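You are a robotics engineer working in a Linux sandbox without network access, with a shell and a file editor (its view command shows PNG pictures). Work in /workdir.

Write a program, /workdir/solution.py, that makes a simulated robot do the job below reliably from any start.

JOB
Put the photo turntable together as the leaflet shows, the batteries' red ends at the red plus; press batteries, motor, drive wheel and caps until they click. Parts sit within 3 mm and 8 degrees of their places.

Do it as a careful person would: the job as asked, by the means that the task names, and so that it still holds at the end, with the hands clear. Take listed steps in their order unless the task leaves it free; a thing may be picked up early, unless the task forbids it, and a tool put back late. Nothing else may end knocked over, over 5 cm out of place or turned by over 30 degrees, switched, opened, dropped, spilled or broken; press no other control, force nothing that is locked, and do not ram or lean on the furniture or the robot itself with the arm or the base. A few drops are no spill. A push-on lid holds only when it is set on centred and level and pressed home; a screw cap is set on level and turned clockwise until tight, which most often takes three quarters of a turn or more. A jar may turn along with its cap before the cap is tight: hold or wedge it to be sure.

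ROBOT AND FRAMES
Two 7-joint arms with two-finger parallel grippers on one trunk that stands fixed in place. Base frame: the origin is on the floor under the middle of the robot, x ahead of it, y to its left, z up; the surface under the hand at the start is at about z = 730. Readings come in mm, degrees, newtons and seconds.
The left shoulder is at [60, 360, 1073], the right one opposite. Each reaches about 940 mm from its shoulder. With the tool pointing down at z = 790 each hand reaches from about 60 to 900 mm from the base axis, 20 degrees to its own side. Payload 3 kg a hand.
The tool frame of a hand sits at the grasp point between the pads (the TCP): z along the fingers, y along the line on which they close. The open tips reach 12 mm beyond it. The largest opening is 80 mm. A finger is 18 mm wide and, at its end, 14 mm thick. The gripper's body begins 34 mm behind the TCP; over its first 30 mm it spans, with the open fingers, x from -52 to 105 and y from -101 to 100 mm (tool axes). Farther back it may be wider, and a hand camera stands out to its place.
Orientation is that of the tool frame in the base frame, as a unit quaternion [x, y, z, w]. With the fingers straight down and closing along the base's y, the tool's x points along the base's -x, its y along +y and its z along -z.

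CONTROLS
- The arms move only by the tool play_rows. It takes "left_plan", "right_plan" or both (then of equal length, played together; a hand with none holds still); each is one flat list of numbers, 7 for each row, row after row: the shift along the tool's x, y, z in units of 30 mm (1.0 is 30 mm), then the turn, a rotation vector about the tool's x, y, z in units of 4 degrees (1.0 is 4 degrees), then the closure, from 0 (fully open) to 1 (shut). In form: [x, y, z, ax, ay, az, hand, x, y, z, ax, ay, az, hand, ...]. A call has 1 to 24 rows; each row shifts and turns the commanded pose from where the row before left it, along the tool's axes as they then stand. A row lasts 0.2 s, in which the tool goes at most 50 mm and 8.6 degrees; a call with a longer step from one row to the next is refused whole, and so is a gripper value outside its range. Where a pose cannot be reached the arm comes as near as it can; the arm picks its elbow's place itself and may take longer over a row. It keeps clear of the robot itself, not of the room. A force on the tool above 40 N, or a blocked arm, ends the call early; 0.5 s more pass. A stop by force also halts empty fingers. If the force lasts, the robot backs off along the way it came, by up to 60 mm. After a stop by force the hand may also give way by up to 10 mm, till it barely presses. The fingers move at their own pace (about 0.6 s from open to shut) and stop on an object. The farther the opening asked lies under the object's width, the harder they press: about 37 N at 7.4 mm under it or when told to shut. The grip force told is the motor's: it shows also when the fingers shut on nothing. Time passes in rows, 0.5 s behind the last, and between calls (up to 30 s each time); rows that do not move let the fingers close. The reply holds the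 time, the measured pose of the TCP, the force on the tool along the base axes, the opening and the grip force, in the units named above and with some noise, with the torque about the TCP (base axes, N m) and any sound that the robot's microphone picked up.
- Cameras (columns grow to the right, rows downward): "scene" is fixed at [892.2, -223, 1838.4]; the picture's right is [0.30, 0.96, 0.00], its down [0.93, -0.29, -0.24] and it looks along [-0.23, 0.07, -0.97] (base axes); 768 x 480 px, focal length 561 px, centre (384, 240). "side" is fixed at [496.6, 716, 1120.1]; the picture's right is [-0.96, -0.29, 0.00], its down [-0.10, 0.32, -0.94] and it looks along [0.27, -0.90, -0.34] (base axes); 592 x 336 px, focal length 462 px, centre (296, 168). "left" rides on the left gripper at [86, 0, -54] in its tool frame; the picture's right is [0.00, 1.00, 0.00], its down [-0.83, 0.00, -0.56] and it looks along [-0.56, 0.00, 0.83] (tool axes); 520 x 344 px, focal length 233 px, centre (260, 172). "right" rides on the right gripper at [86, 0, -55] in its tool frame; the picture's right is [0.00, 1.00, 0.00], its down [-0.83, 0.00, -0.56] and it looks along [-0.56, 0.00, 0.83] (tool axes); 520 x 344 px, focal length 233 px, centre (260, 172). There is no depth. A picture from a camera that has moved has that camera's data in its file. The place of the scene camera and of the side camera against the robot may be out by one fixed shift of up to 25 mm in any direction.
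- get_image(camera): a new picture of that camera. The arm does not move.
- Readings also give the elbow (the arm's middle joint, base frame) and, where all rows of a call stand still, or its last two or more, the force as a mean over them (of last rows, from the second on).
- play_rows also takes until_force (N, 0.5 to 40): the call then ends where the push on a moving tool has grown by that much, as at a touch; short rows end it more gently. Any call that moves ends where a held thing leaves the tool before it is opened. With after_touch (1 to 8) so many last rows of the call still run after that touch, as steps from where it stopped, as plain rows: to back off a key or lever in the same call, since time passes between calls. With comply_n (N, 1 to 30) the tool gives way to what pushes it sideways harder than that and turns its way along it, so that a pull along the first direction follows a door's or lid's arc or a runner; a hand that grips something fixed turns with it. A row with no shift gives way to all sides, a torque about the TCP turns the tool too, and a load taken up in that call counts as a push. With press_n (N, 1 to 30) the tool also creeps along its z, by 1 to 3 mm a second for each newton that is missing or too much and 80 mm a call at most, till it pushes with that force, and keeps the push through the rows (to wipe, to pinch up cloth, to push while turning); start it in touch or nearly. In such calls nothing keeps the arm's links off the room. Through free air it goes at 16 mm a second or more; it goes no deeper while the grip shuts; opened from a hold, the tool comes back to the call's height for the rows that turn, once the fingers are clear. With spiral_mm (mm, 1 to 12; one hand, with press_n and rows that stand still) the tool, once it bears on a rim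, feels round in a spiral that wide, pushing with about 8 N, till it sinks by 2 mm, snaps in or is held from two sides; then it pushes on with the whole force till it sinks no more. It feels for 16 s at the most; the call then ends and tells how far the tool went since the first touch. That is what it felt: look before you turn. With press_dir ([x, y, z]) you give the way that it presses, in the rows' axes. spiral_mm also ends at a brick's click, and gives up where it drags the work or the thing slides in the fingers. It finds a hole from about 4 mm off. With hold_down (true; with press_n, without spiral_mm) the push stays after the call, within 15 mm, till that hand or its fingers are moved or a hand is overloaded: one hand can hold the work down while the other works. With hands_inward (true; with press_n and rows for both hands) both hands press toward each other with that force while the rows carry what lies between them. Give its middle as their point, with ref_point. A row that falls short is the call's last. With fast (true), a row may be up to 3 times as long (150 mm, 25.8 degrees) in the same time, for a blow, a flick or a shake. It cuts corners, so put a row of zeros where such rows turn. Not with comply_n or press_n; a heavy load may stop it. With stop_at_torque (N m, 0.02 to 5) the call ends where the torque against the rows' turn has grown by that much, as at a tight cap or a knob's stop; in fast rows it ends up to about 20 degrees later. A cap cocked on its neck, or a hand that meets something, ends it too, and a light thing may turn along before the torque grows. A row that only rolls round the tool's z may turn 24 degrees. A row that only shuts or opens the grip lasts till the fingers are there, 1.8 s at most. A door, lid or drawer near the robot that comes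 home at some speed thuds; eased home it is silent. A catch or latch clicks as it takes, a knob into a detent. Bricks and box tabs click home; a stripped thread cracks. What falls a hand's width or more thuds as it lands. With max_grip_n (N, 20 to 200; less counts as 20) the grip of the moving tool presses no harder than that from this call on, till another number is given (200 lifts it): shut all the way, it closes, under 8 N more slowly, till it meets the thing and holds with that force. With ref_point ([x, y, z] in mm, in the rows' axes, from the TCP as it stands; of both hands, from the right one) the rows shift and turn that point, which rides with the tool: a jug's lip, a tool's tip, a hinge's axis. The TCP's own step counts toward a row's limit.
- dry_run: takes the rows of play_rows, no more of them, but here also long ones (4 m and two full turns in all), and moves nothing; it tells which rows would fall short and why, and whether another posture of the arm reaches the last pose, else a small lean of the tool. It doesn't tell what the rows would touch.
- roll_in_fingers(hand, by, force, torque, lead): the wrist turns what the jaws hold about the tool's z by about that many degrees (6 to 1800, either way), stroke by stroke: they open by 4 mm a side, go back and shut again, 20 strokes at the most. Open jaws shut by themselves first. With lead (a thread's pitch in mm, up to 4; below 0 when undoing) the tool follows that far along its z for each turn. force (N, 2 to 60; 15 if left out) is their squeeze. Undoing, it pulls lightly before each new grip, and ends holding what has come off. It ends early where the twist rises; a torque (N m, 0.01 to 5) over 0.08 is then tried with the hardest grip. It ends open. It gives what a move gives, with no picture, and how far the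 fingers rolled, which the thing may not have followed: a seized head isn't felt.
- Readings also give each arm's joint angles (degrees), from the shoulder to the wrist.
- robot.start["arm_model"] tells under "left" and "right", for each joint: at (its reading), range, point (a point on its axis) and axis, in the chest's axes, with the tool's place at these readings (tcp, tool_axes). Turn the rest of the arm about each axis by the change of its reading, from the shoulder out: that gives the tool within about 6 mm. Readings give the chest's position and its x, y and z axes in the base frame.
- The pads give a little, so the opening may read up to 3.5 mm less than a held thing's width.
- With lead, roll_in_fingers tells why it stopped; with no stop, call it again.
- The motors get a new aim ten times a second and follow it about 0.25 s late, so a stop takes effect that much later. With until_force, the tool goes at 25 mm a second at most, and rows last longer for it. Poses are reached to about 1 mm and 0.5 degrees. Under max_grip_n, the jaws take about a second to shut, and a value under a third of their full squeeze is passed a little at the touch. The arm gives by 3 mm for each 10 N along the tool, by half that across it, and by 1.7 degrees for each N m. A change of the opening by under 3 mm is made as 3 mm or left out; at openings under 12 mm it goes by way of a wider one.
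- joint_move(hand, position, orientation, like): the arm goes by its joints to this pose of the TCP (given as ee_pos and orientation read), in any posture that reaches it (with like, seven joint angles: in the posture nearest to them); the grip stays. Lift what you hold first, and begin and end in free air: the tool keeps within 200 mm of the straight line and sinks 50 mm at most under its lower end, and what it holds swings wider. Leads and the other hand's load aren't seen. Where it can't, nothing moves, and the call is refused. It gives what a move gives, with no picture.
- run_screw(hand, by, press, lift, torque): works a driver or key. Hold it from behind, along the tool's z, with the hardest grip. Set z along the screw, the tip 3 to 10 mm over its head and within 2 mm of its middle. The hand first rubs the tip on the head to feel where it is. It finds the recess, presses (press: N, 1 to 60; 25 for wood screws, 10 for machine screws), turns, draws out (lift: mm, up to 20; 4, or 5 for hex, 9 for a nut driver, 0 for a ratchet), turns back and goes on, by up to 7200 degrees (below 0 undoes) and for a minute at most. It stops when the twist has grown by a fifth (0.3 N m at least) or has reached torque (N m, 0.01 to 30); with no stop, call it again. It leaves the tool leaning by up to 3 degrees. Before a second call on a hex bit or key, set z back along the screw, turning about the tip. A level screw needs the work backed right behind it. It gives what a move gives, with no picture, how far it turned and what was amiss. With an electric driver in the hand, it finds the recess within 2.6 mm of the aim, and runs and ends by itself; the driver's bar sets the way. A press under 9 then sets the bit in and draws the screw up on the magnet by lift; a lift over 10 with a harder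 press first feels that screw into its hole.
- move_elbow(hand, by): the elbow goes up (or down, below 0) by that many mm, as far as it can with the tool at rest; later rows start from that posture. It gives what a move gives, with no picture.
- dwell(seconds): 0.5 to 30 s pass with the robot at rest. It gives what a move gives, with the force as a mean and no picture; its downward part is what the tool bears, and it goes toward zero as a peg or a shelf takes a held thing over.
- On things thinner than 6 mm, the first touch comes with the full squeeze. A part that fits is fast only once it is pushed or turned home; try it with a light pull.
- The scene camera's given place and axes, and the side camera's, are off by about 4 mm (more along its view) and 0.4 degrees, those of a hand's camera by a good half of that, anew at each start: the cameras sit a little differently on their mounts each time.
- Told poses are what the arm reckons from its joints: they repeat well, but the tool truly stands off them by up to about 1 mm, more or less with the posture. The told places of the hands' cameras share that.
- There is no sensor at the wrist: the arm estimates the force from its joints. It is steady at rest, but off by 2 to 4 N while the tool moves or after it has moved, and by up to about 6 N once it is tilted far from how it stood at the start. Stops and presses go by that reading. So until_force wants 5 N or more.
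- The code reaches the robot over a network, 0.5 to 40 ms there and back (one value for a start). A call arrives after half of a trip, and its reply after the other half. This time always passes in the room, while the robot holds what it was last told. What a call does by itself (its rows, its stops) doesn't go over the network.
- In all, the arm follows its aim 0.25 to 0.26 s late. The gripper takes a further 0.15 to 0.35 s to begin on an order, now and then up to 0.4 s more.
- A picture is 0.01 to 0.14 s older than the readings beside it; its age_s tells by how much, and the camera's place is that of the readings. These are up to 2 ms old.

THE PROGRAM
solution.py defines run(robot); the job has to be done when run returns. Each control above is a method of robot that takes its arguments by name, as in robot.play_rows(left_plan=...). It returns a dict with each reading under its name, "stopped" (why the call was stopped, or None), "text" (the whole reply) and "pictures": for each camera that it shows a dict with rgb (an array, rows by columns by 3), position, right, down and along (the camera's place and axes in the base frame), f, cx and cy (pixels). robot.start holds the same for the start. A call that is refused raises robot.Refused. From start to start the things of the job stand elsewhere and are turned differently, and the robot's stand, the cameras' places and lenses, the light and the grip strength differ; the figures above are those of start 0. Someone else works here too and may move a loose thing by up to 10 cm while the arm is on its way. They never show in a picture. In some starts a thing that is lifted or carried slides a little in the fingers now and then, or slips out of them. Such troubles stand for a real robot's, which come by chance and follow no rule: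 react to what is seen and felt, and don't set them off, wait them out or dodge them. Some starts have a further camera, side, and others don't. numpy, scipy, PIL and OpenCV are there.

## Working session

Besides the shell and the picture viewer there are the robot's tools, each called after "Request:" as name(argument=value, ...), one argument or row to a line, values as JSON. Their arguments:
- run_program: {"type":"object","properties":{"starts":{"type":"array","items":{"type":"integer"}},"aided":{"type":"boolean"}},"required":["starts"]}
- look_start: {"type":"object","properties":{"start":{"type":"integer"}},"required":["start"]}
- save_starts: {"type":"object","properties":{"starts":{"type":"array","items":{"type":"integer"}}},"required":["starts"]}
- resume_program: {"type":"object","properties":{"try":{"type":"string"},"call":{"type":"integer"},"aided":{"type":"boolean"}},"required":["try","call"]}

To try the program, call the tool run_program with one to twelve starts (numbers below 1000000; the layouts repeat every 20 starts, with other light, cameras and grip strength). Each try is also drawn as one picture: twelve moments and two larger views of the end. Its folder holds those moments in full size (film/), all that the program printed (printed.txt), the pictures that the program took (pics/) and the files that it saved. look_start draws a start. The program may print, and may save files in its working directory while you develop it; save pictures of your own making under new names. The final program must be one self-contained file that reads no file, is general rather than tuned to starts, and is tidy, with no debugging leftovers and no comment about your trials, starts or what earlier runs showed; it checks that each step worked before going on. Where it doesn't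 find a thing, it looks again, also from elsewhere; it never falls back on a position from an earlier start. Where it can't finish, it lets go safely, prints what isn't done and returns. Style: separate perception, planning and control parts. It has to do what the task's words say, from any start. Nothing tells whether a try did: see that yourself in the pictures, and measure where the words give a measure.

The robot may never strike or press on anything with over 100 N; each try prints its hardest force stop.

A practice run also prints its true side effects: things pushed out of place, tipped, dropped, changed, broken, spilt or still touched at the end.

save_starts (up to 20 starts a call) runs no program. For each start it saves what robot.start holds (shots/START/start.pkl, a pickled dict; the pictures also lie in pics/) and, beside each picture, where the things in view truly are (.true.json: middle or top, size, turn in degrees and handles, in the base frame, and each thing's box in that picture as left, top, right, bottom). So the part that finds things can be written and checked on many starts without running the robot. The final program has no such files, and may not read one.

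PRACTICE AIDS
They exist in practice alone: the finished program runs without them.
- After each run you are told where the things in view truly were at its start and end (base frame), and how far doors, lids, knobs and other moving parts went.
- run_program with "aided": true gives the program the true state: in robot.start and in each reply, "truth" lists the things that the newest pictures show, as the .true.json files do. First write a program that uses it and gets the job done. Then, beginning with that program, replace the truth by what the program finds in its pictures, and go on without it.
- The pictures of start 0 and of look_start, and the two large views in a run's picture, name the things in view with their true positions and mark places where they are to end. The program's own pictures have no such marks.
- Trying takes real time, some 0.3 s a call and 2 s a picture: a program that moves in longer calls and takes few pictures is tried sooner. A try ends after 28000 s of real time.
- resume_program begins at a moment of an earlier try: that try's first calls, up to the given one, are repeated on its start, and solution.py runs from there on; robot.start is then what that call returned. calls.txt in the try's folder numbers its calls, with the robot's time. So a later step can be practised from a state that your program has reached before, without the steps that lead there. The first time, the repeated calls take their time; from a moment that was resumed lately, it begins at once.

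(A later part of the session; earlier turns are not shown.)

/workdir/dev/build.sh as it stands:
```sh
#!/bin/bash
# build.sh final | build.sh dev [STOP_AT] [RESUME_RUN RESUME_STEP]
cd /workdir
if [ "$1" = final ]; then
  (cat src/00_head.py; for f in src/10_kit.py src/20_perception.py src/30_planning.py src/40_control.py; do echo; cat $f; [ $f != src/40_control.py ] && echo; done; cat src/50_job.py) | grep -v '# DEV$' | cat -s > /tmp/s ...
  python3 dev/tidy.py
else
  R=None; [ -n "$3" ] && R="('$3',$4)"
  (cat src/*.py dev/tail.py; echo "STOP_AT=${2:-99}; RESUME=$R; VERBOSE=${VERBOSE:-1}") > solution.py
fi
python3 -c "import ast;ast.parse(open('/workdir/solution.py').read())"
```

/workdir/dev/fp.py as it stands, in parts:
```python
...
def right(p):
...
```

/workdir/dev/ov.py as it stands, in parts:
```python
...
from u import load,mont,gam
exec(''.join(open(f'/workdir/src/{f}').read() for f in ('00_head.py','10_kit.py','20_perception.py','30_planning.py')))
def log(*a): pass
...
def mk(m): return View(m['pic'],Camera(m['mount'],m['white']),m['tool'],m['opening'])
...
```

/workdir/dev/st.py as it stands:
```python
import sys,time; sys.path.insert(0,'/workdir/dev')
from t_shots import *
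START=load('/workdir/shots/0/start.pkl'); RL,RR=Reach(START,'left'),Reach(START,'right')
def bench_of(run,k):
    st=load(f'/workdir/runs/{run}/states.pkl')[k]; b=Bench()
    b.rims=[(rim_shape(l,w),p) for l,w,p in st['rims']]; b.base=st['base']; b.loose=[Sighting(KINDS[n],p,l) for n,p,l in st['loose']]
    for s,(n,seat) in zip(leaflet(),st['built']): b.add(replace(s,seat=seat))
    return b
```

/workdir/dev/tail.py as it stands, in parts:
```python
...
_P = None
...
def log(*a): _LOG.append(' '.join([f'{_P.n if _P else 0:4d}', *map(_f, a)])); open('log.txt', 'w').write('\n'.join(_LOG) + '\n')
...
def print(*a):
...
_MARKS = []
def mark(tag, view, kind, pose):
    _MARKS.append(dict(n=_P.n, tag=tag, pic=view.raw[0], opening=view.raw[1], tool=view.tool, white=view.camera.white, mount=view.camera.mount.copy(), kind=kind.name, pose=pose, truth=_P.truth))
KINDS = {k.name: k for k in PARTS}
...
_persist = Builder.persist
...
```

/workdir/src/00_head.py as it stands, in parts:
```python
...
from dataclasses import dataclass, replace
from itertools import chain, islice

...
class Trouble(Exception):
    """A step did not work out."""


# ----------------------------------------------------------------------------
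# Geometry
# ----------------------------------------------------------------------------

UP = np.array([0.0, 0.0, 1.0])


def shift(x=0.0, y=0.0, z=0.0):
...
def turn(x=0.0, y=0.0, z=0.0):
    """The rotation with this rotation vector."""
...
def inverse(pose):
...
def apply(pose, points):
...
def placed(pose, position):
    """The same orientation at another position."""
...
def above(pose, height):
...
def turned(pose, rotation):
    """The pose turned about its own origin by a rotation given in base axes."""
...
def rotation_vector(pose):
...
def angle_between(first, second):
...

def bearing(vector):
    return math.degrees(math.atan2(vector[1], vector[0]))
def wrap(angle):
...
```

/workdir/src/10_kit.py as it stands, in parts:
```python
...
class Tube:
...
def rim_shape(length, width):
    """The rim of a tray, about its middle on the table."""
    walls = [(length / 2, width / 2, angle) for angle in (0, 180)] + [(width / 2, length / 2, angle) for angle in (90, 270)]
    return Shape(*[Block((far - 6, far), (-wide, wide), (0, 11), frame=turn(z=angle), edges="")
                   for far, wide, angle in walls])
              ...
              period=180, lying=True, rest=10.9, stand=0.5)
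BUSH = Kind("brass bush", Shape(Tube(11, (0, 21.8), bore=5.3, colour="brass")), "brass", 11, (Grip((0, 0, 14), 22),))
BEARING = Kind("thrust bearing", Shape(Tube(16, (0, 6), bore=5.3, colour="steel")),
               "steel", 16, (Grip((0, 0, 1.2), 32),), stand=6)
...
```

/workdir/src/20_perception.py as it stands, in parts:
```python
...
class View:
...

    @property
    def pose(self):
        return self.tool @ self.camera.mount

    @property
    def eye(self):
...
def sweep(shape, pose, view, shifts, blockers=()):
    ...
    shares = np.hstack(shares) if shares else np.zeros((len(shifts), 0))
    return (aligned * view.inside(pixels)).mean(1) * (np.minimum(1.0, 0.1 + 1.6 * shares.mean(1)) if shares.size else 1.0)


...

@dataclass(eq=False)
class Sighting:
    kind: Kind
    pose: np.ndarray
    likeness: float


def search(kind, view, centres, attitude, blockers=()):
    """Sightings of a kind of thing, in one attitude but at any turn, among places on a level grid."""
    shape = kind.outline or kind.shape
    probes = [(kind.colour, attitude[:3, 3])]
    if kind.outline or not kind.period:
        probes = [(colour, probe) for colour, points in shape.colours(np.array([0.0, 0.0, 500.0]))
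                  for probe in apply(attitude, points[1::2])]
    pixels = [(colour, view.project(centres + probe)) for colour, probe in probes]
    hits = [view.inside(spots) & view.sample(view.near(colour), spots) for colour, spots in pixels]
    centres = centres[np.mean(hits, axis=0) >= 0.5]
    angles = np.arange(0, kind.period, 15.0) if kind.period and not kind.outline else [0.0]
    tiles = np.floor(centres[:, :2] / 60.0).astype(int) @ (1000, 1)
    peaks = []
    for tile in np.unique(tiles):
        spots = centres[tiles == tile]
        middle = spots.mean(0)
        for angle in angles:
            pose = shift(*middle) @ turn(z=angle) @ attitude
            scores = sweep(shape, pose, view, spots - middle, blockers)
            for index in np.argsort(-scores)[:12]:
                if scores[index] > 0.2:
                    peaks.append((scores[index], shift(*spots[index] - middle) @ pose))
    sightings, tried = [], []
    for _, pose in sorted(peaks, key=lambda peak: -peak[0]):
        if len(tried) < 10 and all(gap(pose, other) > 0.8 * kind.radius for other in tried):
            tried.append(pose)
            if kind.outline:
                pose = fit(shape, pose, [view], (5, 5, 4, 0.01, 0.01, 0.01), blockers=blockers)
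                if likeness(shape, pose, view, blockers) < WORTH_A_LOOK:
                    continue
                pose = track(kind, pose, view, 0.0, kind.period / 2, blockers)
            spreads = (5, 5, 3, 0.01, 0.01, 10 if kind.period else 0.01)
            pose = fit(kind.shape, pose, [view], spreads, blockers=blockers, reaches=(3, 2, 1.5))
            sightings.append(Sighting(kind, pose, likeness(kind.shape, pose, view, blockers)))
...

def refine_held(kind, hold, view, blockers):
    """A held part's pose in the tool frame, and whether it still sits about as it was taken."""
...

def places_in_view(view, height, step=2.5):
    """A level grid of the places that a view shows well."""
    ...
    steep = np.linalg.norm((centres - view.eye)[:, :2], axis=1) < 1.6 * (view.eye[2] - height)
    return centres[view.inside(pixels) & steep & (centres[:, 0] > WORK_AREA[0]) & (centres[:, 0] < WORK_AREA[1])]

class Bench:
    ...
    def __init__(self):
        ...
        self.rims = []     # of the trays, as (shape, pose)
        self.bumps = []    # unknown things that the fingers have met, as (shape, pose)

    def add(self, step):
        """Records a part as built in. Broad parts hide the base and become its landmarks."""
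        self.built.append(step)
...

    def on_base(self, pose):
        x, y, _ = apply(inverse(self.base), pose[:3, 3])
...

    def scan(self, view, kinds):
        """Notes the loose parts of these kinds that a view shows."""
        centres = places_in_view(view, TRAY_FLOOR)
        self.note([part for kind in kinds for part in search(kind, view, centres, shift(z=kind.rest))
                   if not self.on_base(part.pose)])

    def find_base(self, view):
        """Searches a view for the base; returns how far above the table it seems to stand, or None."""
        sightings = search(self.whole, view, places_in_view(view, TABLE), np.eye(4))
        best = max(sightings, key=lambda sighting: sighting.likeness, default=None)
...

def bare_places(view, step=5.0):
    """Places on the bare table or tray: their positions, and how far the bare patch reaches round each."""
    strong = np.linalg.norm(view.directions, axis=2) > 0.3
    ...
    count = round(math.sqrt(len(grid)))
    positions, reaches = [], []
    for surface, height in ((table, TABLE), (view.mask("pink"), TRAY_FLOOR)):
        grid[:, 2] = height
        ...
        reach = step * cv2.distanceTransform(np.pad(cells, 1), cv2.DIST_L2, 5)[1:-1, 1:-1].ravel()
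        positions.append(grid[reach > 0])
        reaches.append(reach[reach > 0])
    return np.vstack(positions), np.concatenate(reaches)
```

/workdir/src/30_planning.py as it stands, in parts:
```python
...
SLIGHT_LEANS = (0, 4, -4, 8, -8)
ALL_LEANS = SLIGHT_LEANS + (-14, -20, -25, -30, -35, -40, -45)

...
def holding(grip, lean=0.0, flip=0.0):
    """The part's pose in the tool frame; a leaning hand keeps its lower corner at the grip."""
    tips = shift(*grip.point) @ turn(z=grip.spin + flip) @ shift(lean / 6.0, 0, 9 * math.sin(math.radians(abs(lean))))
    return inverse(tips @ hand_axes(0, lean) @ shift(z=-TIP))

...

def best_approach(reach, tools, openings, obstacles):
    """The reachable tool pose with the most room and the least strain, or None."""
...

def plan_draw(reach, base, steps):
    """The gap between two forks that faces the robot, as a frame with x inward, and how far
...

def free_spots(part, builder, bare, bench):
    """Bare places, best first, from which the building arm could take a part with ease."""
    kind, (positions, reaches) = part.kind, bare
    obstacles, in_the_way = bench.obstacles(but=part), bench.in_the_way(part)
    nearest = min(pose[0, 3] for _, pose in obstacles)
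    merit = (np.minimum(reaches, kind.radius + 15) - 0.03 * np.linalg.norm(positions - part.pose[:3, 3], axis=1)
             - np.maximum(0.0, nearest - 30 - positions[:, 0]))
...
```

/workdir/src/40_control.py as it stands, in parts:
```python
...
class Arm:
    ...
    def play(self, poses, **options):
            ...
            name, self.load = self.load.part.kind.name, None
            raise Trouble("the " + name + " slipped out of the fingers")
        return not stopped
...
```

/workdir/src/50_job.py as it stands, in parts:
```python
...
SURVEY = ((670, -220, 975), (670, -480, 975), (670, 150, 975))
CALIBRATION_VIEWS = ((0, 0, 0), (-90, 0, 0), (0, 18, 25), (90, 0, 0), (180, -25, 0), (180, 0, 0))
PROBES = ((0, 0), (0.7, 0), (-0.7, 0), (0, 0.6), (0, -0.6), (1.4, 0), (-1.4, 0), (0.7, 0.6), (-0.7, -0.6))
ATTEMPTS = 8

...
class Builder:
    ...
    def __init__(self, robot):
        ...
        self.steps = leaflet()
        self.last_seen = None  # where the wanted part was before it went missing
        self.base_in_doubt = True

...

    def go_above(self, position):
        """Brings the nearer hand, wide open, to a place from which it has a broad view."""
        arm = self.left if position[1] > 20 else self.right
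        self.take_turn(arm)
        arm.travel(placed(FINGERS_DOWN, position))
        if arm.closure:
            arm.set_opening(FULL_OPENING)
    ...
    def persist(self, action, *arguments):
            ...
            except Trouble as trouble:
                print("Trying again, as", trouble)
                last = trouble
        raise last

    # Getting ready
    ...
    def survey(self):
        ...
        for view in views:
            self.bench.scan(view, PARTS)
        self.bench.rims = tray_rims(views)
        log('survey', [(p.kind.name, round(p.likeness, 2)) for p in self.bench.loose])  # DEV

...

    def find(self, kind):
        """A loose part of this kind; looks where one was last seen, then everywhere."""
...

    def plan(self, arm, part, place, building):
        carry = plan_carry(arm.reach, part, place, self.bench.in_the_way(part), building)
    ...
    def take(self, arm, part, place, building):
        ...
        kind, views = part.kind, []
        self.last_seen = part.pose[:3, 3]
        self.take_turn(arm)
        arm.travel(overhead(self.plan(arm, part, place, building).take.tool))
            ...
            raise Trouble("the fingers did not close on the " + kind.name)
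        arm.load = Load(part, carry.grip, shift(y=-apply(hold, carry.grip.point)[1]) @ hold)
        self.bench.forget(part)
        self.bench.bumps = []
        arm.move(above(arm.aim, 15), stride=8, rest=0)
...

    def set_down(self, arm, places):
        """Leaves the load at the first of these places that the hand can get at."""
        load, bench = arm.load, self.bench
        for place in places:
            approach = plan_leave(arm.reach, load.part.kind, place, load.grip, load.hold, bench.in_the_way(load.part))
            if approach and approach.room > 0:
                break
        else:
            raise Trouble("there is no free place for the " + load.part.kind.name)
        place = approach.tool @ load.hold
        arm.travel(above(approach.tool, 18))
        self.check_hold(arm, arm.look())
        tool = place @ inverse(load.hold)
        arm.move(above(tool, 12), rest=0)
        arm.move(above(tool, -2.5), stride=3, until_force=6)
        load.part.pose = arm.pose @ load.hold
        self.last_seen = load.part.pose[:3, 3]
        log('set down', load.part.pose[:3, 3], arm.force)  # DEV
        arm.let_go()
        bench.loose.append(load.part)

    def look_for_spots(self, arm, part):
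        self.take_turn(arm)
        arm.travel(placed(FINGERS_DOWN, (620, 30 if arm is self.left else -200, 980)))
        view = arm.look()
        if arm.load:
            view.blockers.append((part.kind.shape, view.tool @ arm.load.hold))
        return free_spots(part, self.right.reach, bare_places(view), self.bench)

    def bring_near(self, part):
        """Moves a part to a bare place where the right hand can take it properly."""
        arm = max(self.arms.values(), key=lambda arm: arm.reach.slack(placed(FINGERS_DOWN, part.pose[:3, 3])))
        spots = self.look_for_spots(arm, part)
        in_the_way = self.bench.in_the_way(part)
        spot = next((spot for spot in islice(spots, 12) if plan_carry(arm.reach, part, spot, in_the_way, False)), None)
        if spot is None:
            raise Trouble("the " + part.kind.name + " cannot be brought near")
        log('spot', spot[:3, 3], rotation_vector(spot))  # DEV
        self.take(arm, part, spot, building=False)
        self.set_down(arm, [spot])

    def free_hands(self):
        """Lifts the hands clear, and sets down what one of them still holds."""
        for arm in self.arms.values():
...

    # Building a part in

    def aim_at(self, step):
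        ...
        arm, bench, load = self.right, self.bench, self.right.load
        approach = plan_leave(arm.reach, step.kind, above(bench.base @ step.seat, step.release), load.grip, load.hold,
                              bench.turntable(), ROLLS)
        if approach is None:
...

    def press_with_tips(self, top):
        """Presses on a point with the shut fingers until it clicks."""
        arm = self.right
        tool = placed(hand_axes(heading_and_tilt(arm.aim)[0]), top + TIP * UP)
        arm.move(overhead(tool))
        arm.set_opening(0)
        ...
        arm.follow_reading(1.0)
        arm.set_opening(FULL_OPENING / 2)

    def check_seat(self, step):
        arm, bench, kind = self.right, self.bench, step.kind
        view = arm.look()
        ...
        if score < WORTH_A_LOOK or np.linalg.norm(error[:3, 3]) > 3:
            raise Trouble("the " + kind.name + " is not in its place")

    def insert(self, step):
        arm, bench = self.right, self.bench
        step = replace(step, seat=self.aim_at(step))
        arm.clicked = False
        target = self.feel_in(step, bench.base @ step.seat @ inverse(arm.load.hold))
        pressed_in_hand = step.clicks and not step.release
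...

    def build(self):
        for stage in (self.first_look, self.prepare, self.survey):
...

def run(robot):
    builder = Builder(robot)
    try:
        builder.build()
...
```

View /workdir/pics/m.png

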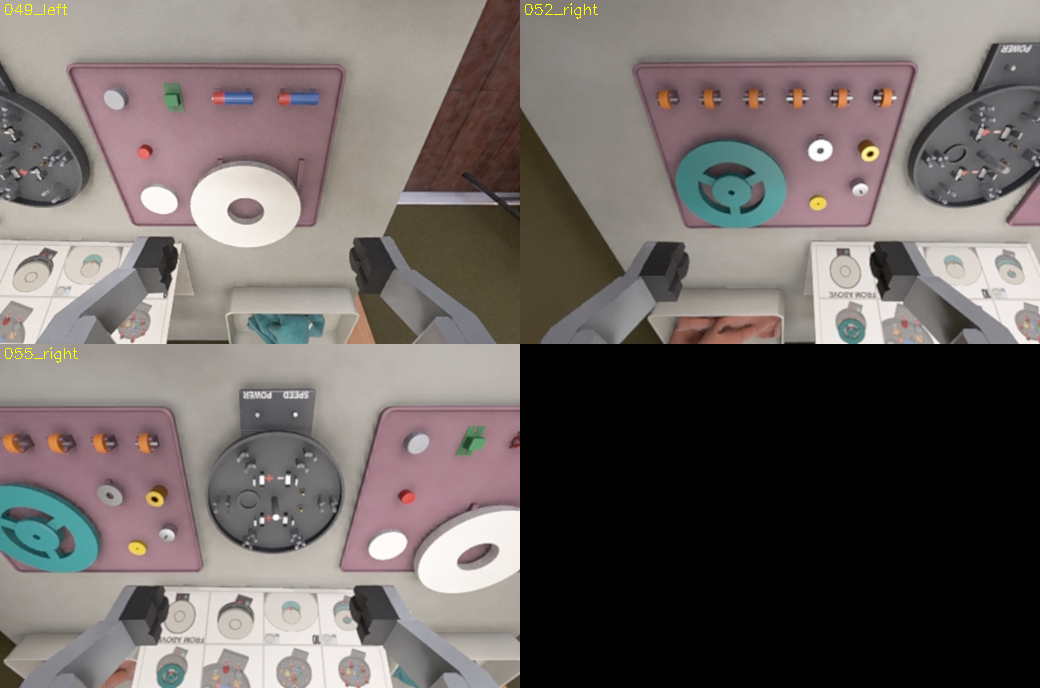

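```bash
cd /workdir && cp -r src dev/src_v2 && python3 - <<'E'
def sub(p,a,b,n=1):
    s=open(p).read(); assert s.count(a)>=1,(p,a); assert n==0 or s.count(a)==n,(p,a,s.count(a)); open(p,'w').write(s.replace(a,b))
H,K,P,L,C,J=['src/'+f for f in ('00_head.py','10_kit.py','20_perception.py','30_planning.py','40_control.py','50_job.py')]
sub(H,'''    """A step did not work out."""
''','''    """A step did not work out."""


class Lost(Trouble):
    """A part has gone missing near a place."""

    def __init__(self, message, pose):
        super().__init__(message)
        self.place = pose[:3, 3]
''')
sub(H,"from itertools import chain, islice","from functools import cached_property\nfrom itertools import chain, islice")
sub(H,'''def bearing(vector):''','''def steepness(vector):
    """How far a direction is from level."""
    return abs(90.0 - angle_between(vector, UP))


def bearing(vector):''')
sub(K,'''    @property
    def top(self):
        return max(points[:, 2].max() for points, _ in self.shape.creases)
''','''    @cached_property
    def corners(self):
        return np.vstack([points for points, _ in self.shape.creases])

    @cached_property
    def middle(self):
        return (self.corners.min(0) + self.corners.max(0)) / 2

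    @property
    def top(self):
        return self.corners[:, 2].max()

    def bottom(self, pose):
        return apply(pose, self.corners)[:, 2].min()

    def tilt(self, pose):
        return steepness(pose[:3, 0]) if self.lying else angle_between(pose[:3, 2], UP)

    def levelled(self, pose):
        return placed(turn(z=bearing(pose[:3, 0])), pose[:3, 3])
''')
sub(K,'''BUSH = Kind("brass bush", Shape(Tube(11, (0, 21.8), bore=5.3, colour="brass")), "brass", 11, (Grip((0, 0, 14), 22),))''',
'''BUSH = Kind("brass bush", Shape(Tube(11, (0, 21.8), bore=5.3, colour="brass")),
            "brass", 11, (Grip((0, 0, 14), 22), Grip((0, 0, 5), 22)))''')
sub(K,'''    walls = [(length / 2, width / 2, angle) for angle in (0, 180)] + [(width / 2, length / 2, angle) for angle in (90, 270)]
''','''    walls = zip((length / 2, width / 2) * 2, (width / 2, length / 2) * 2, (0, 90, 180, 270))
''')
# ---- perception
sub(P,'''    return (aligned * view.inside(pixels)).mean(1) * (np.minimum(1.0, 0.1 + 1.6 * shares.mean(1)) if shares.size else 1.0)
''','''    coloured = np.minimum(1.0, 0.1 + 1.6 * shares.mean(1)) if shares.size else 1.0
    return (aligned * view.inside(pixels)).mean(1) * coloured
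''')
s=open(P).read()
a=s.index("@dataclass(eq=False)\nclass Sighting"); b=s.index("def refine_held")
s=s[:a]+'''@dataclass(eq=False)
class Sighting:
    kind: Kind
    pose: np.ndarray
    likeness: float
    askew: bool = False  # it does not rest level on the table or a tray


def strongest_peaks(kind, view, centres, attitudes, places, per_place=1):
    """The poses, among these places and attitudes, at which a kind of thing shows best in a view."""
    shape, peaks = kind.outline or kind.shape, []
    tiles = np.floor(centres[:, :2] / 60.0).astype(int) @ (1000, 1)
    for tile in np.unique(tiles):
        spots = centres[tiles == tile]
        middle = spots.mean(0)
        for attitude in attitudes:
            scores = sweep(shape, shift(*middle) @ attitude, view, spots - middle)
            peaks += [(scores[index], spots[index], attitude) for index in np.argsort(-scores)[:12]
                      if scores[index] > 0.2]
    groups = []
    for _, spot, attitude in sorted(peaks, key=lambda peak: -peak[0]):
        group = next((group for group in groups if np.linalg.norm((spot - group[0][0])[:2]) < 0.8 * kind.radius), None)
        if group is None:
            if len(groups) < places:
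                groups.append([(spot, attitude)])
        elif len(group) < per_place and all(attitude is not other for _, other in group):
            group.append((spot, attitude))
    return [shift(*spot) @ attitude for group in groups for spot, attitude in group]


def coloured_places(kind, view, centres, attitude):
    """The places at which a thing in this attitude would mostly cover its own colour."""
    probes = [(kind.colour, attitude[:3, 3])]
    if kind.outline or not kind.period:
        probes = [(colour, probe) for colour, points in (kind.outline or kind.shape).colours(500 * UP)
                  for probe in apply(attitude, points[1::2])]
    pixels = [(colour, view.project(centres + probe)) for colour, probe in probes]
    hits = [view.inside(spots) & view.sample(view.near(colour), spots) for colour, spots in pixels]
    return centres[np.mean(hits, axis=0) >= 0.5]


def search(kind, view, centres):
    """Sightings of a kind of thing that rests level, among places on a level grid."""
    resting = shift(z=kind.rest)
    angles = np.arange(0, kind.period, 15.0) if kind.period and not kind.outline else [0.0]
    sightings = []
    for pose in strongest_peaks(kind, view, coloured_places(kind, view, centres, resting),
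                                [turn(z=angle) @ resting for angle in angles], 10):
        if kind.outline:
            pose = fit(kind.outline, pose, [view], (5, 5, 4, LEVEL, LEVEL, LEVEL))
            if likeness(kind.outline, pose, view) < WORTH_A_LOOK:
                continue
            pose = track(kind, pose, view, 0.0, kind.period / 2)
        pose = fit(kind.shape, pose, [view], (5, 5, 3, LEVEL, LEVEL, 10 if kind.period else LEVEL), reaches=(3, 2, 1.5))
        sightings.append(Sighting(kind, pose, likeness(kind.shape, pose, view)))
    return sightings


def fallen_attitudes(kind):
    """The ways in which a fallen part may lie, about its middle."""
    spins = np.arange(0, kind.period, 180 if kind.lying else 20) if kind.period and not kind.outline else (0,)
    attitudes = []
    for tilt in (0, 7, 14, 21) if kind in BROAD else (0, 22, 45, 68, 90):
        count = 24 if kind.lying else max(1, round((40 if kind in BROAD else 16) * math.sin(math.radians(tilt))))
        attitudes += [turn(z=360 * index / count) @ turn(y=tilt) @ turn(z=spin) @ shift(*-kind.middle)
                      for index in range(count) for spin in spins]
    return attitudes


def eventful_places(kind, view, centres):
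    """The places round which a view shows both edges and the part's colour."""
    if kind in BROAD:
        return coloured_places(kind, view, centres, shift(*-kind.middle))
    size = (round(1.4 * kind.radius / pixel_size(view, shift(*centres.mean(0)))),) * 2
    edges = cv2.blur(np.linalg.norm(view.directions, axis=2), tuple(2 * side for side in size))
    colour = cv2.blur(view.mask(kind.colour).astype(np.float32), size)
    pixels = view.project(centres)
    return centres[view.inside(pixels) & (view.sample(edges, pixels) > 0.12) & (view.sample(colour, pixels) > 0.12)]


def hunt(kind, views, place, span, blockers):
    """Sightings of a part that may lie anyhow, and on anything, near a place that two views show."""
    first, second = views
    shape = kind.outline or kind.shape
    heights = TRAY_FLOOR + spread(4, 55, 600 / kind.radius)
    centres = np.vstack([level_grid(span, 2.5) + (*place[:2], height) for height in heights])
    centres = eventful_places(kind, first, centres[in_work_area(centres)])
    for pose in strongest_peaks(kind, first, centres, fallen_attitudes(kind), 10, 4):
        pose = fit(shape, pose, [first], (3, 3, 3, 8, 8, 8), reaches=(3, 2))
        middle = apply(pose, kind.middle)
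        ray = (first.eye - middle) / (first.eye - middle)[2]
        slides = np.outer(np.arange(TABLE + 3, TABLE + 75, 1.5) - middle[2], ray)
        pose = shift(*slides[sweep(shape, pose, second, slides).argmax()]) @ pose
        pose = fit(shape, pose, views, (3, 3, 3, 10, 10, 10), blockers=blockers, reaches=(3, 2.5, 2, 1.5))
        if kind.outline:
            pose = max((pose @ turn(z=spin) for spin in np.arange(0, kind.period, 4)),
                       key=lambda trial: edge_match(kind.shape, trial, first))
        if kind.lying:
            pose = turned(pose @ turn(x=math.degrees(math.atan2(-pose[2, 1], pose[2, 2]))), np.eye(4))
        shown = [len(view.edges(kind.shape, pose, blockers)[0]) / max(1, len(view.edges(kind.shape, pose)[0]))
                 for view in views]
        score = math.sqrt(np.prod([likeness(kind.shape, pose, view, blockers) for view in views]))
        if kind.bottom(pose) > TABLE - 3:
            yield settled(Sighting(kind, pose, score * min(1.0, 1.5 * np.mean(shown)), askew=True))


def resting_height(kind, pose):
    """The height at which a part would rest on the table, a tray or its rails, whichever is nearest."""
    levels = np.array([TABLE, TRAY_FLOOR, TRAY_FLOOR + kind.stand]) + kind.rest
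    return levels[np.abs(levels - pose[2, 3]).argmin()]


def settled(part):
    """Takes a part that is nearly level, and nearly at a resting height, to rest there."""
    if part.kind.tilt(part.pose) < 7 and abs(resting_height(part.kind, part.pose) - part.pose[2, 3]) < 2.2:
        return Sighting(part.kind, part.pose if part.kind in BROAD else part.kind.levelled(part.pose), part.likeness)
    return part


def refine(part, pose, views, blockers):
    """The pose of a loose part that lies about here; broad parts may always lie a little aslant."""
    def fitted(start, height):
        tilt = 3.0 if kind in BROAD or part.askew else LEVEL
        spreads = (4, 4, height, tilt, tilt, 8 if kind.period else 3 if part.askew else LEVEL)
        return fit(kind.shape, start, views, spreads, blockers=blockers, reaches=(4, 3, 2, 1.5))

    kind = part.kind
    pose = fitted(pose, 0.3 if part.askew else 3.0)
    level = resting_height(kind, pose)
    if part.askew or len(views) < 2 or abs(level - pose[2, 3]) > 2.2 or kind.tilt(pose) > 1.5:
        return pose
    log('   free z', pose[2, 3] - level)  # DEV
    return fitted(placed(pose, (*pose[:2, 3], level)), 0.02)


'''+s[b:]
s=s.replace("pose = turned(pose @ turn(x=math.degrees(math.atan2(-pose[2, 1], pose[2, 2]))), np.eye(4))","pose = pose @ turn(x=math.degrees(math.atan2(-pose[2, 1], pose[2, 2])))")
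open(P,'w').write(s)
sub(P,'''def places_in_view(view''','''def in_work_area(places):
    return (places[:, 0] > WORK_AREA[0]) & (places[:, 0] < WORK_AREA[1] - 25)


def places_in_view(view''')
sub(P,"steep & (centres[:, 0] > WORK_AREA[0]) & (centres[:, 0] < WORK_AREA[1])]","steep & in_work_area(centres)]")
sub(P,'''        self.bumps = []    # unknown things that the fingers have met, as (shape, pose)
''','''        self.bumps = []    # unknown things that the fingers have met, as (shape, pose)
        self.bare = None   # free places, as `bare_places` gives them
        self.refuted = []  # sightings that came to nothing
''')
sub(P,'''    def on_base(self, pose):''','''    def refute(self, part):
        self.forget(part)
        self.refuted.append(part)

    def on_base(self, pose):''')
sub(P,'''    def scan(self, view, kinds):
        """Notes the loose parts of these kinds that a view shows."""
        centres = places_in_view(view, TRAY_FLOOR)
        self.note([part for kind in kinds for part in search(kind, view, centres, shift(z=kind.rest))
                   if not self.on_base(part.pose)])
''','''    def scan(self, view):
        """Notes the loose parts that a view shows."""
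        centres = places_in_view(view, TRAY_FLOOR)
        self.note([part for kind in PARTS for part in search(kind, view, centres) if not self.on_base(part.pose)])

    def stray(self, kind, views, place, span):
        """The likeliest sighting near a place of a part that is not yet known, or None."""
        def near(part, other, pose):
            return np.linalg.norm(apply(part.pose, kind.middle) - apply(pose, other.middle)) < 8

        known = ([(step.kind, self.base @ step.seat) for step in self.built]
                 + [(part.kind, part.pose) for part in self.loose])
        strays = [part for part in hunt(kind, views, place, span, self.obstacles())
                  if not any(near(part, *other) for other in known if other[0] is kind or other[0] not in BROAD)]
        for part in strays:
            part.likeness *= 0.8 ** sum(other.kind is kind and near(part, kind, other.pose) for other in self.refuted)
        log('strays', [(p.pose[:3, 3], round(kind.tilt(p.pose)), p.likeness) for p in sorted(strays, key=lambda p: -p.likeness)[:3]])  # DEV
        return max((part for part in strays if part.likeness >= WORTH_A_LOOK), key=lambda part: part.likeness,
                   default=None)

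    def in_guide(self, step, pose):
        """Whether a part at this pose is in its seat, or needs only to be pressed home."""
        kind, seat = step.kind, self.base @ step.seat
        offset = apply(pose, kind.middle) - apply(seat, kind.middle)
        twist = abs(wrap(bearing(pose[:3, 0]) - bearing(seat[:3, 0]))) if kind.period and not kind.outline else 0
        return (np.linalg.norm(offset[:2]) < 2.5 and offset[2] < (step.entry - 2 if step.clicks else 2.5)
                and kind.tilt(pose) < 8 and min(twist, abs(kind.period - twist)) < 8)
''')
sub(P,"search(self.whole, view, places_in_view(view, TABLE), np.eye(4))","search(self.whole, view, places_in_view(view, TABLE))")
sub(P,'''def bare_places(view, step=5.0):
    """Places on the bare table or tray: their positions, and how far the bare patch reaches round each."""''','''def bare_places(view, step=5.0):
    """Places on the bare table or tray, as rows of x, y, z and how far the bare patch reaches round each."""''')
sub(P,'''    positions, reaches = [], []
''','''    places = []
''')
sub(P,'''        positions.append(grid[reach > 0])
        reaches.append(reach[reach > 0])
    return np.vstack(positions), np.concatenate(reaches)''','''        places.append(np.c_[grid, reach][reach > 0])
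    return np.vstack(places)''')
# ---- planning
sub(L,'''ALL_LEANS = SLIGHT_LEANS + (-14, -20, -25, -30, -35, -40, -45)''','''LEAN_RANGE = (-45, 15)  # beyond it the palm would touch the table
ALL_LEANS = SLIGHT_LEANS + (-14, -20, -25, -30, -35, -40, -45)
RIGHTING_LEANS = ALL_LEANS + (15, 22, 30, 45, 60, 75, 90, -55, -65, -75, -90, -105)''')
sub(L,'''    tips = shift(*grip.point) @ turn(z=grip.spin + flip) @ shift(lean / 6.0, 0, 9 * math.sin(math.radians(abs(lean))))
''','''    beyond = np.clip(lean / 6.0, -grip.width / 4, grip.width / 4)
    tips = shift(*grip.point) @ turn(z=grip.spin + flip) @ shift(beyond, 0, 9 * math.sin(math.radians(abs(lean))))
''')
s=open(L).read()
a=s.index("def best_approach"); b=s.index("def plan_draw")
s=s[:a]+'''def best_approach(reach, tools, openings, obstacles, floor=TABLE):
    """The reachable tool pose with the most room and the least strain, or None."""
    best = None
    costs = [(reach.strain(tool) + 0.04 * angle_between(tool[:3, 2], -UP)
              + 0.02 * (apply(tool, PALM_POINTS)[:, 0].max() - tool[0, 3]), tool)
             for tool in tools if reach.allows(tool) and steepness(tool[:3, 1]) < 20 and tool[2, 2] < -0.6]
    for cost, tool in sorted(costs, key=lambda entry: entry[0]):
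        for index, opening in enumerate(openings):
            if best and cost + index >= best.cost:
                break
            if apply(tool, finger_points(opening))[:, 2].min() < floor:
                continue
            spare = room(tool, opening, obstacles)
            total = cost + index + 4 * max(0.0, ENOUGH_ROOM - spare)
            if best is None or total < best.cost:
                best = Approach(tool, opening, spare, total)
    return best


def plan_take(reach, part, grip, hold, obstacles):
    tools = [part.pose @ same @ inverse(hold) for same in symmetries(part.kind, ROLLS if part.askew else (0,))]
    floor = part.kind.bottom(part.pose)
    if floor > TRAY_FLOOR + 2:
        floor = TRAY_FLOOR + 0.5
    approach = best_approach(reach, tools, [grip.width + 2 * margin for margin in grip.margins], obstacles, floor)
    return approach if approach and approach.room > -0.5 else None


def plan_seating(reach, kind, seat, grip, hold, obstacles):
    tools = [seat @ same @ inverse(hold) for same in symmetries(kind, ROLLS)]
    return best_approach(reach, tools, [grip.width + 2 * PLAY], obstacles)


def plan_leave(reach, kind, place, grip, hold, obstacles):
    """Leaves a part as upright as the hand can lean; it rights itself from a small tilt."""
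    lean = -math.degrees(math.atan2(hold[0, 2], -hold[2, 2]))
    middle, floor = shift(*apply(hold, kind.middle)), kind.bottom(place)
    for share in (1.0, 0.7, 0.0):
        made = np.clip(lean, *np.multiply(LEAN_RANGE, share))
        upright = middle @ turn(y=lean - made) @ inverse(middle) @ hold
        tools = [place @ same @ inverse(upright) for same in symmetries(kind)]
        tools = [above(tool, floor - kind.bottom(tool @ hold)) for tool in tools]
        approach = best_approach(reach, tools, [grip.width + 2 * PLAY], obstacles, floor - 1.5)
        if approach and approach.room > 0:
            approach.cost += 0.5 * abs(lean - made)
            return approach
    return None


@dataclass
class Carry:
    """How an arm takes a part so that it can leave it at a given place."""
    grip: Grip
    hold: np.ndarray
    take: Approach
    cost: float


def plan_carry(reach, part, place, obstacles, building):
    """The best carry, or None. For building, the hand stays nearly upright and uses the part's first grip."""
    kind, best = part.kind, None
    for grip in kind.grips[:1] if building else kind.grips:
        for lean in SLIGHT_LEANS if building else RIGHTING_LEANS if part.askew else ALL_LEANS:
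            for flip in (0, 180) if kind.period or grip.point[:2] != (0, 0) else (0,):
                cost = 0.3 * abs(lean) + (0 if building else 0.02 * grip.spin + 0.1 * grip.point[2])
                if best and cost >= best.cost:
                    continue
                hold = holding(grip, lean, flip)
                take = plan_take(reach, part, grip, hold, obstacles)
                leave = take and (plan_seating if building else plan_leave)(reach, kind, place, grip, hold, obstacles)
                if leave and (best is None or cost + take.cost + leave.cost < best.cost):
                    best = Carry(grip, hold, take, cost + take.cost + leave.cost)
    return best


'''+s[b:]
open(L,'w').write(s)
sub(L,'''def free_spots(part, builder, bare, bench):
    """Bare places, best first, from which the building arm could take a part with ease."""
    kind, (positions, reaches) = part.kind, bare
''','''def free_spots(part, start, builder, bench):
    """Bare places near `start`, best first, from which the building arm could take a part with ease."""
    kind, positions, reaches = part.kind, bench.bare[:, :3], bench.bare[:, 3]
''')
sub(L,"np.linalg.norm(positions - part.pose[:3, 3], axis=1)","np.linalg.norm(positions - start[:3, 3], axis=1)")
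# ---- control
sub(C,'''            raise Trouble("the " + name + " slipped out of the fingers")''','''            raise Lost("the " + name + " slipped out of the fingers", self.pose)''')
sub(C,'''    @property
    def force(self):
        return np.array(self.reply[self.side + "_force"], float)

''','''    force = property(lambda self: np.array(self.reply[self.side + "_force"], float))  # DEV
''')
# ---- job
sub(J,"        self.last_seen = None  # where the wanted part was before it went missing\n","        self.lost_at = None  # where the wanted part went missing\n")
sub(J,'''    def go_above(self, position):
        """Brings the nearer hand, wide open, to a place from which it has a broad view."""
        arm = self.left if position[1] > 20 else self.right
        self.take_turn(arm)
        arm.travel(placed(FINGERS_DOWN, position))
''','''    def go_above(self, position, inward=0):
        """Brings the nearer hand, wide open, to a place from which it has a broad view."""
        arm = self.left if position[1] > 20 else self.right
        self.take_turn(arm)
        arm.travel(placed(hand_axes(inward if arm is self.right else -inward), position))
''')
sub(J,'''                print("Trying again, as", trouble)
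''','''                print("Trying again, as", trouble)
                if isinstance(trouble, Lost):
                    self.lost_at = trouble.place
''')
sub(J,'''            self.bench.scan(view, PARTS)
        self.bench.rims = tray_rims(views)
''','''            self.bench.scan(view)
        self.bench.rims = tray_rims(views)
        self.bench.bare = np.vstack([bare_places(view) for view in views])
''')
s=open(J).read()
a=s.index("    def find(self"); b=s.index("    def plan(self")
s=s[:a]+'''    def look_around(self, kind, place, span):
        """Searches round a place, from two sides, for a part that is not yet known."""
        position = (np.clip(place[0] - 20, 580, 740), place[1], 900 if span < 150 else 940)
        views = [self.go_above(position, inward).look() for inward in (0, 90)]
        if self.bench.on_base(shift(*place)) and not self.bench.follow_base(views[0], span=12):
            self.base_in_doubt = True
        part = self.bench.stray(kind, views, place, span)
        [mark('hunt', view, kind, part.pose if part else shift(*place)) for view in views]  # DEV
        return part

    def find(self, kind):
        """A loose part of this kind. One that has gone missing comes first; it is sought there, then everywhere."""
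        areas = [] if self.lost_at is None else [(self.lost_at, 120)]
        strays = []
        for place, span in areas + SEARCH_AREAS if areas or self.bench.best(kind) is None else ():
            strays += filter(None, [self.look_around(kind, place, span)])
            if strays and strays[-1].likeness > UNMISTAKABLE:
                break
        self.lost_at = None
        part = max(strays, key=lambda part: part.likeness, default=None)
        if part and (part.likeness > CONVINCING or self.bench.best(kind) is None):
            self.bench.loose.append(part)
            return part
        if self.bench.best(kind) is None:
            raise Trouble("the " + kind.name + " was not found")
        return self.bench.best(kind)

    def observe(self, arm, part, views, span):
        """Looks at a loose part again and brings its pose up to date."""
        views.append(arm.look())
        blockers = self.bench.obstacles(but=part)
        span = min(span, 3) if part.askew else span
        pose = refine(part, track(part.kind, part.pose, views[-1], span, span, blockers), views, blockers)
        score = presence(part.kind.shape, pose, views[-1], blockers)
        log('observe', part.kind.name, pose[:3, 3], rotation_vector(pose), score)  # DEV
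        mark('observe', views[-1], part.kind, pose)  # DEV
        if score < CONVINCING:
            self.bench.refute(part)
            raise Lost("the " + part.kind.name + " is not where it was", part.pose)
        part.pose = pose

'''+s[b:]
a=s.index("    def set_down(self"); b=s.index("    # Building a part in")
s=s[:a]+'''    def set_down(self, arm, places):
        """Leaves the load at the first of these places that the hand can get at."""
        load, part, in_the_way = arm.load, arm.load.part, self.bench.in_the_way(arm.load.part)
        approaches = (plan_leave(arm.reach, part.kind, place, load.grip, load.hold, in_the_way) for place in places)
        approach = next(filter(None, approaches), None)
        if approach is None:
            raise Trouble("there is no free place for the " + part.kind.name)
        floor = part.kind.bottom(approach.tool @ load.hold)
        arm.travel(above(approach.tool, 18))
        self.check_hold(arm, arm.look())
        tool = above(approach.tool, floor - part.kind.bottom(approach.tool @ load.hold))
        arm.move(above(tool, 12), rest=0)
        arm.move(above(tool, -2.5), stride=3, until_force=6)
        pose = arm.pose @ load.hold
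        log('set down', pose[:3, 3], part.kind.tilt(pose), arm.force)  # DEV
        arm.let_go()
        if part.kind.tilt(pose) > 12:
            raise Lost("the " + part.kind.name + " has to settle", pose)
        part.pose, part.askew = pose if part.kind in BROAD else part.kind.levelled(pose), False
        self.bench.loose.append(part)

    def bring_near(self, part):
        """Moves a part to a bare place where the right hand can take it properly."""
        bench = self.bench
        arms = sorted(self.arms.values(), key=lambda arm: -arm.reach.slack(placed(FINGERS_DOWN, part.pose[:3, 3])))
        bench.bare = bare_places(self.go_above((620, 30 if arms[0] is self.left else -200, 980)).look())
        spots = list(islice(free_spots(part, part.pose, self.right.reach, bench), 12))
        for arm in arms:
            for spot in spots:
                if plan_carry(arm.reach, part, spot, bench.in_the_way(part), building=False):
                    log('spot', arm.side, spot[:3, 3], rotation_vector(spot))  # DEV
                    self.take(arm, part, spot, building=False)
                    self.set_down(arm, [spot, *spots])
                    return
        bench.refute(part)
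        raise Lost("the fingers cannot get at the " + part.kind.name, part.pose)

    def free_hands(self):
        """Lifts the hands clear, and sets down what one of them still holds."""
        for arm in self.arms.values():
            if arm.aim[2, 3] < TRAVEL - 25:
                arm.rise(25)
                arm.follow_reading(1.0)
            if arm.load:
                part = arm.load.part
                spots = free_spots(part, arm.aim, self.right.reach, self.bench)
                self.set_down(arm, chain([part.pose], spots) if part.kind in BROAD else chain(spots, [part.pose]))

'''+s[b:]
open(J,'w').write(s)
sub(J,"        self.last_seen = part.pose[:3, 3]\n","")
sub(J,"CALIBRATION_VIEWS =","SEARCH_AREAS = [(np.array([735.0, y, TABLE]), 175) for y in (-200, -520, 120)]\nCALIBRATION_VIEWS =")
sub(J,'''        approach = plan_leave(arm.reach, step.kind, above(bench.base @ step.seat, step.release), load.grip, load.hold,
                              bench.turntable(), ROLLS)''','''        approach = plan_seating(arm.reach, step.kind, above(bench.base @ step.seat, step.release), load.grip, load.hold,
                                bench.turntable())''')
sub(J,'''            raise Trouble("the " + kind.name + " is not in its place")''','''            raise Lost("the " + kind.name + " is not in its place", seat)''')
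sub(J,'''        arm.clicked = False
        target''','''        target''')
sub(J,'''        arm.load = Load(part, carry.grip, shift(y=-apply(hold, carry.grip.point)[1]) @ hold)
''','''        arm.load = Load(part, carry.grip, shift(y=-apply(hold, carry.grip.point)[1]) @ hold)
        self.right.clicked = False
''')
s=open(J).read()
a=s.index("        arm.let_go()\n        if step.clicks and not arm.clicked"); b=s.index("    def build(self)")
s=s[:a]+'''        arm.let_go()
        return step

    def build_in(self, step):
        arm, bench = self.right, self.bench
        if self.base_in_doubt:
            self.draw_base_near()
        part = self.find(step.kind)
        if bench.in_guide(step, part.pose):
            bench.forget(part)
            step = replace(step, seat=step.seat @ turn(z=twist_between(bench.base @ step.seat, part)))
            arm.travel(overhead(placed(FINGERS_DOWN, part.pose[:3, 3])))
        else:
            seat = above(bench.base @ step.seat, step.release)
            if plan_carry(arm.reach, part, seat, bench.in_the_way(part), building=True) is None:
                self.bring_near(part)
            self.take(arm, part, seat, building=True)
            step = self.insert(step)
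        if step.clicks and not arm.clicked:
            self.press_with_tips(step)
        self.check_seat(step)
        bench.add(step)
        arm.clicked = False

'''+s[b:]
s=s.replace('''            step = replace(step, seat=step.seat @ turn(z=twist_between(bench.base @ step.seat, part)))
''','''            if step.kind is CARRIER:
                step = replace(step, seat=turn(z=bearing((inverse(bench.base) @ part.pose)[:3, 0])) @ step.seat)
''')
open(J,'w').write(s)
sub(J,'''    def press_with_tips(self, top):
        """Presses on a point with the shut fingers until it clicks."""
        arm = self.right
        tool = placed(hand_axes(heading_and_tilt(arm.aim)[0]), top + TIP * UP)
''','''    def press_with_tips(self, step):
        """Presses on a part in its seat with the shut fingers until it clicks."""
        arm, seat = self.right, self.bench.base @ step.seat
        tool = placed(hand_axes(heading_and_tilt(arm.aim)[0]), seat[:3, 3] + (step.kind.top + TIP) * UP)
''')
sub(J,'''        arm.set_opening(FULL_OPENING / 2)
''','''        arm.set_opening(FULL_OPENING / 2)
        if not arm.clicked:
            raise Lost("the " + step.kind.name + " did not click", seat)
''')
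sub(J,'''    def insert(self, step):
''','''    def insert(self, step):
        """Puts the load into its seat and lets go; returns the step with the seat turned as the part is."""
''')
E
python3 - <<'E'
exec(open('/workdir/dev/st.py').read())
for l in (-60,-20,0,20):
    h=holding(MOTOR.grips[0],l); lean=-math.degrees(math.atan2(h[0, 2], -h[2, 2]))
    m=shift(*apply(h,MOTOR.middle)); u=m@turn(y=lean-(-10))@inverse(m)@h
    print(l,lean,-math.degrees(math.atan2(u[0, 2], -u[2, 2])))
E
```

```text
-60 -59.999999999999986 -109.99999999999997
-20 -19.999999999999993 -29.999999999999986
0 7.016709298534876e-15 10.000000000000014
20 20.000000000000007 50.000000000000014
```

```bash
cd /workdir && cat > dev/ed.py <<'E'
def sub(p,a,b,n=1):
    s=open(p).read(); assert s.count(a)>=1,(p,a); assert n==0 or s.count(a)==n,(p,a,s.count(a)); open(p,'w').write(s.replace(a,b))
def between(p,a,b,new):
    s=open(p).read(); i=s.index(a); j=s.index(b,i+1) if b else len(s); open(p,'w').write(s[:i]+new+s[j:])
H,K,P,L,C,J=['/workdir/src/'+f for f in ('00_head.py','10_kit.py','20_perception.py','30_planning.py','40_control.py','50_job.py')]
T='/workdir/dev/tail.py'
E
python3 - <<'E'
exec(open('/workdir/dev/ed.py').read())
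sub(L,"turn(y=lean - made)","turn(y=made - lean)")
sub(L,'''def plan_seating(reach, kind, seat, grip, hold, obstacles):
    tools = [seat @ same @ inverse(hold) for same in symmetries(kind, ROLLS)]''','''def plan_seating(reach, part, seat, grip, hold, obstacles):
    tools = [seat @ same @ inverse(hold) for same in symmetries(part.kind, ROLLS)]''')
sub(L,'''def plan_leave(reach, kind, place, grip, hold, obstacles):
    """Leaves a part as upright as the hand can lean; it rights itself from a small tilt."""
    lean = -math.degrees(math.atan2(hold[0, 2], -hold[2, 2]))
''','''def plan_leave(reach, part, place, grip, hold, obstacles):
    """Leaves a part as upright as the hand can lean; it rights itself from a small tilt."""
    kind, lean = part.kind, -math.degrees(math.atan2(hold[0, 2], -hold[2, 2]))
''')
sub(L,"for share in (1.0, 0.7, 0.0):","for share in (1.0, 0.7, 0.0) if part.askew else (1.0,):")
sub(L,"(reach, kind, place, grip, hold, obstacles)\n                if leave","(reach, part, place, grip, hold, obstacles)\n                if leave")
sub(J,"plan_leave(arm.reach, part.kind, place","plan_leave(arm.reach, part, place")
sub(J,"plan_seating(arm.reach, step.kind, above","plan_seating(arm.reach, load.part, above")
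sub(J,"ATTEMPTS = 8","ATTEMPTS = 12")
sub(T,"def run(robot):\n    global _P\n","""import random
_aim_at = Builder.aim_at
_DROPPED = set()
def _dropping_aim_at(b, step):
    arm, k = b.right, len(b.bench.built)
    if k not in _DROPPED and _RNG.random() < DROP_P.get(step.kind.name, DROP_P.get('*', 0)):
        _DROPPED.add(k)
        ap = plan_seating(arm.reach, arm.load.part, above(b.bench.base @ step.seat, step.release), arm.load.grip, arm.load.hold, b.bench.turntable())
        mode = _RNG.random()
        if mode < 0.15:
            arm.travel(above(ap.tool, step.entry - step.release + 8)); poses = [arm.aim] * 3
        else:
            arm.move(overhead(arm.aim), rest=0)
            line = arm.line(arm.aim, overhead(ap.tool), 35.0)
            d = [gap(p, ap.tool) for p in line]
            want = _RNG.uniform(10, 110) if mode < 0.7 else _RNG.uniform(100, max(d + [101]))
            n = int(np.argmin(np.abs(np.array(d) - want)))
            if n > 2: arm.move(line[n - 3], rest=0)
            poses = (line + line[-1:] * 3)[max(0, n - 2):n + 1]
        load, arm.load = arm.load, None
        arm.closure = 1 - min(80, load.grip.width + 5) / 80
        arm.play(poses + poses[-1:])
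        arm.set_opening(0)
        log('INJECT', step.kind.name, round(mode, 2), arm.pose[:3, 3])
        raise Lost('the ' + step.kind.name + ' was dropped', arm.pose)
    return _aim_at(b, step)
Builder.aim_at = _dropping_aim_at
def _skipping(b, action, *a):
    try: return _persist(b, action, *a)
    except Trouble as t:
        if not DROP_P or not a: raise
        print('SKIP', a[0].kind.name, t); b.bench.add(a[0]); b.lost_at = None
Builder.persist = _skipping
def run(robot):
    global _P, _RNG
    _RNG = random.Random(int(robot.start['pictures']['left']['rgb'].sum()))
""")
sub('/workdir/dev/build.sh','VERBOSE=${VERBOSE:-1}','DROP_P=${DROP:-dict()}')
sub(T,"    _MARKS.append(dict(n=_P.n,","    _MARKS.append(dict(step=len(_STATES) - 1, n=_P.n,")
E
cat > /tmp/t.py <<'E'
exec(open('/workdir/dev/st.py').read())
from holds import truth_of
b=bench_of('022_start215',12)
M=load('runs/022_start215/marks.pkl')
import glob,json
from PIL import Image
st=load('runs/022_start215/states.pkl')[12]
cam=Camera(st['cams']['right'][1],st['cams']['right'][0])
print([(m['n'],m['tag']) for m in M[-8:]])
for k in PARTS: print(k.name,len(fallen_attitudes(k)),k.middle.round(1),end='; ')
m=[m for m in M if m['tag']=='observe' and m['kind']=='thrust bearing'][:2]
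vs=[mk(x) for x in m]
for k in PARTS:
    t=time.time(); r=sorted(hunt(k,vs,np.array([735,-424,735]),120,b.turntable()),key=lambda s:-s.likeness); print(k.name,round(time.time()-t,1),[(s.pose[:3,3].round(),round(s.likeness,2),s.askew) for s in r[:2]])
E
python3 /tmp/t.py
```

```text
[(316, 'observe'), (323, 'hold'), (338, 'observe'), (350, 'observe'), (362, 'observe'), (374, 'observe'), (386, 'observe'), (398, 'observe')]
battery 240 [-0.8  0.   0. ]; motor 49 [-0.   0.   8.8]; circuit board 441 [0.  0.  6.8]; drive wheel 49 [-0.  0.  4.]; roller 120 [ 0. -0.  0.]; brass bush 49 [ 0.   0.  10.9]; thrust bearing 49 [-0.  0.  3.]; red cap 49 [0. 0. 6.]; grey cap 49 [-0.   0.   6.2]; carrier wheel 30 [ 0.   0.  14.4]; platter ring 30 [0. 0. 7.]; centre cap 49 [-0.   0.   4.4]; battery 0.0 []
motor 4.0 [(array([ 688., -322.,  748.]), 0.45, True), (array([ 703., -325.,  747.]), 0.41, True)]
circuit board 0.0 []
drive wheel 0.0 []
roller 0.0 []
brass bush 0.0 []
thrust bearing 4.6 [(array([ 693., -324.,  762.]), 0.39, True), (array([ 694., -323.,  755.]), 0.36, True)]
red cap 0.0 []
grey cap 2.9 [(array([ 716., -314.,  735.]), 0.48, True), (array([ 693., -337.,  763.]), 0.36, True)]
carrier wheel 5.1 [(array([ 772., -552.,  763.]), 0.23, True), (array([ 830., -532.,  756.]), 0.2, True)]
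platter ring 7.3 [(array([ 831., -440.,  768.]), 0.42, True), (array([ 803., -532.,  778.]), 0.28, True)]
centre cap 5.5 [(array([ 834., -433.,  773.]), 0.51, True), (array([ 831., -431.,  776.]), 0.48, True)]
```

```bash
cd /workdir && python3 - <<'E'
exec(open('/workdir/dev/ed.py').read())
sub(P,'''    size = (round(1.4 * kind.radius / pixel_size(view, shift(*centres.mean(0)))),) * 2
    edges = cv2.blur(np.linalg.norm(view.directions, axis=2), tuple(2 * side for side in size))
    colour = cv2.blur(view.mask(kind.colour).astype(np.float32), size)
    pixels = view.project(centres)
    return centres[view.inside(pixels) & (view.sample(edges, pixels) > 0.12) & (view.sample(colour, pixels) > 0.12)]''',
'''    size = max(1, round(1.4 * kind.radius * view.focal / np.linalg.norm(centres.mean(0) - view.eye)))
    edges = cv2.blur(np.linalg.norm(view.directions, axis=2), (2 * size, 2 * size))
    colour = cv2.blur(view.mask(kind.colour).astype(np.float32), (size, size))
    pixels = view.project(centres)
    return centres[view.inside(pixels) & (view.sample(edges, pixels) > 2 / size) & (view.sample(colour, pixels) > 0.12)]''')
sub(P,"(view.sample(edges, pixels) > 2 / size)","(view.sample(edges, pixels) > 1 / size)")
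E
DROP="{'*':0.6}" dev/build.sh dev; tail -1 solution.py
```

```text
STOP_AT=99; RESUME=None; DROP_P={'*':0.6}
```

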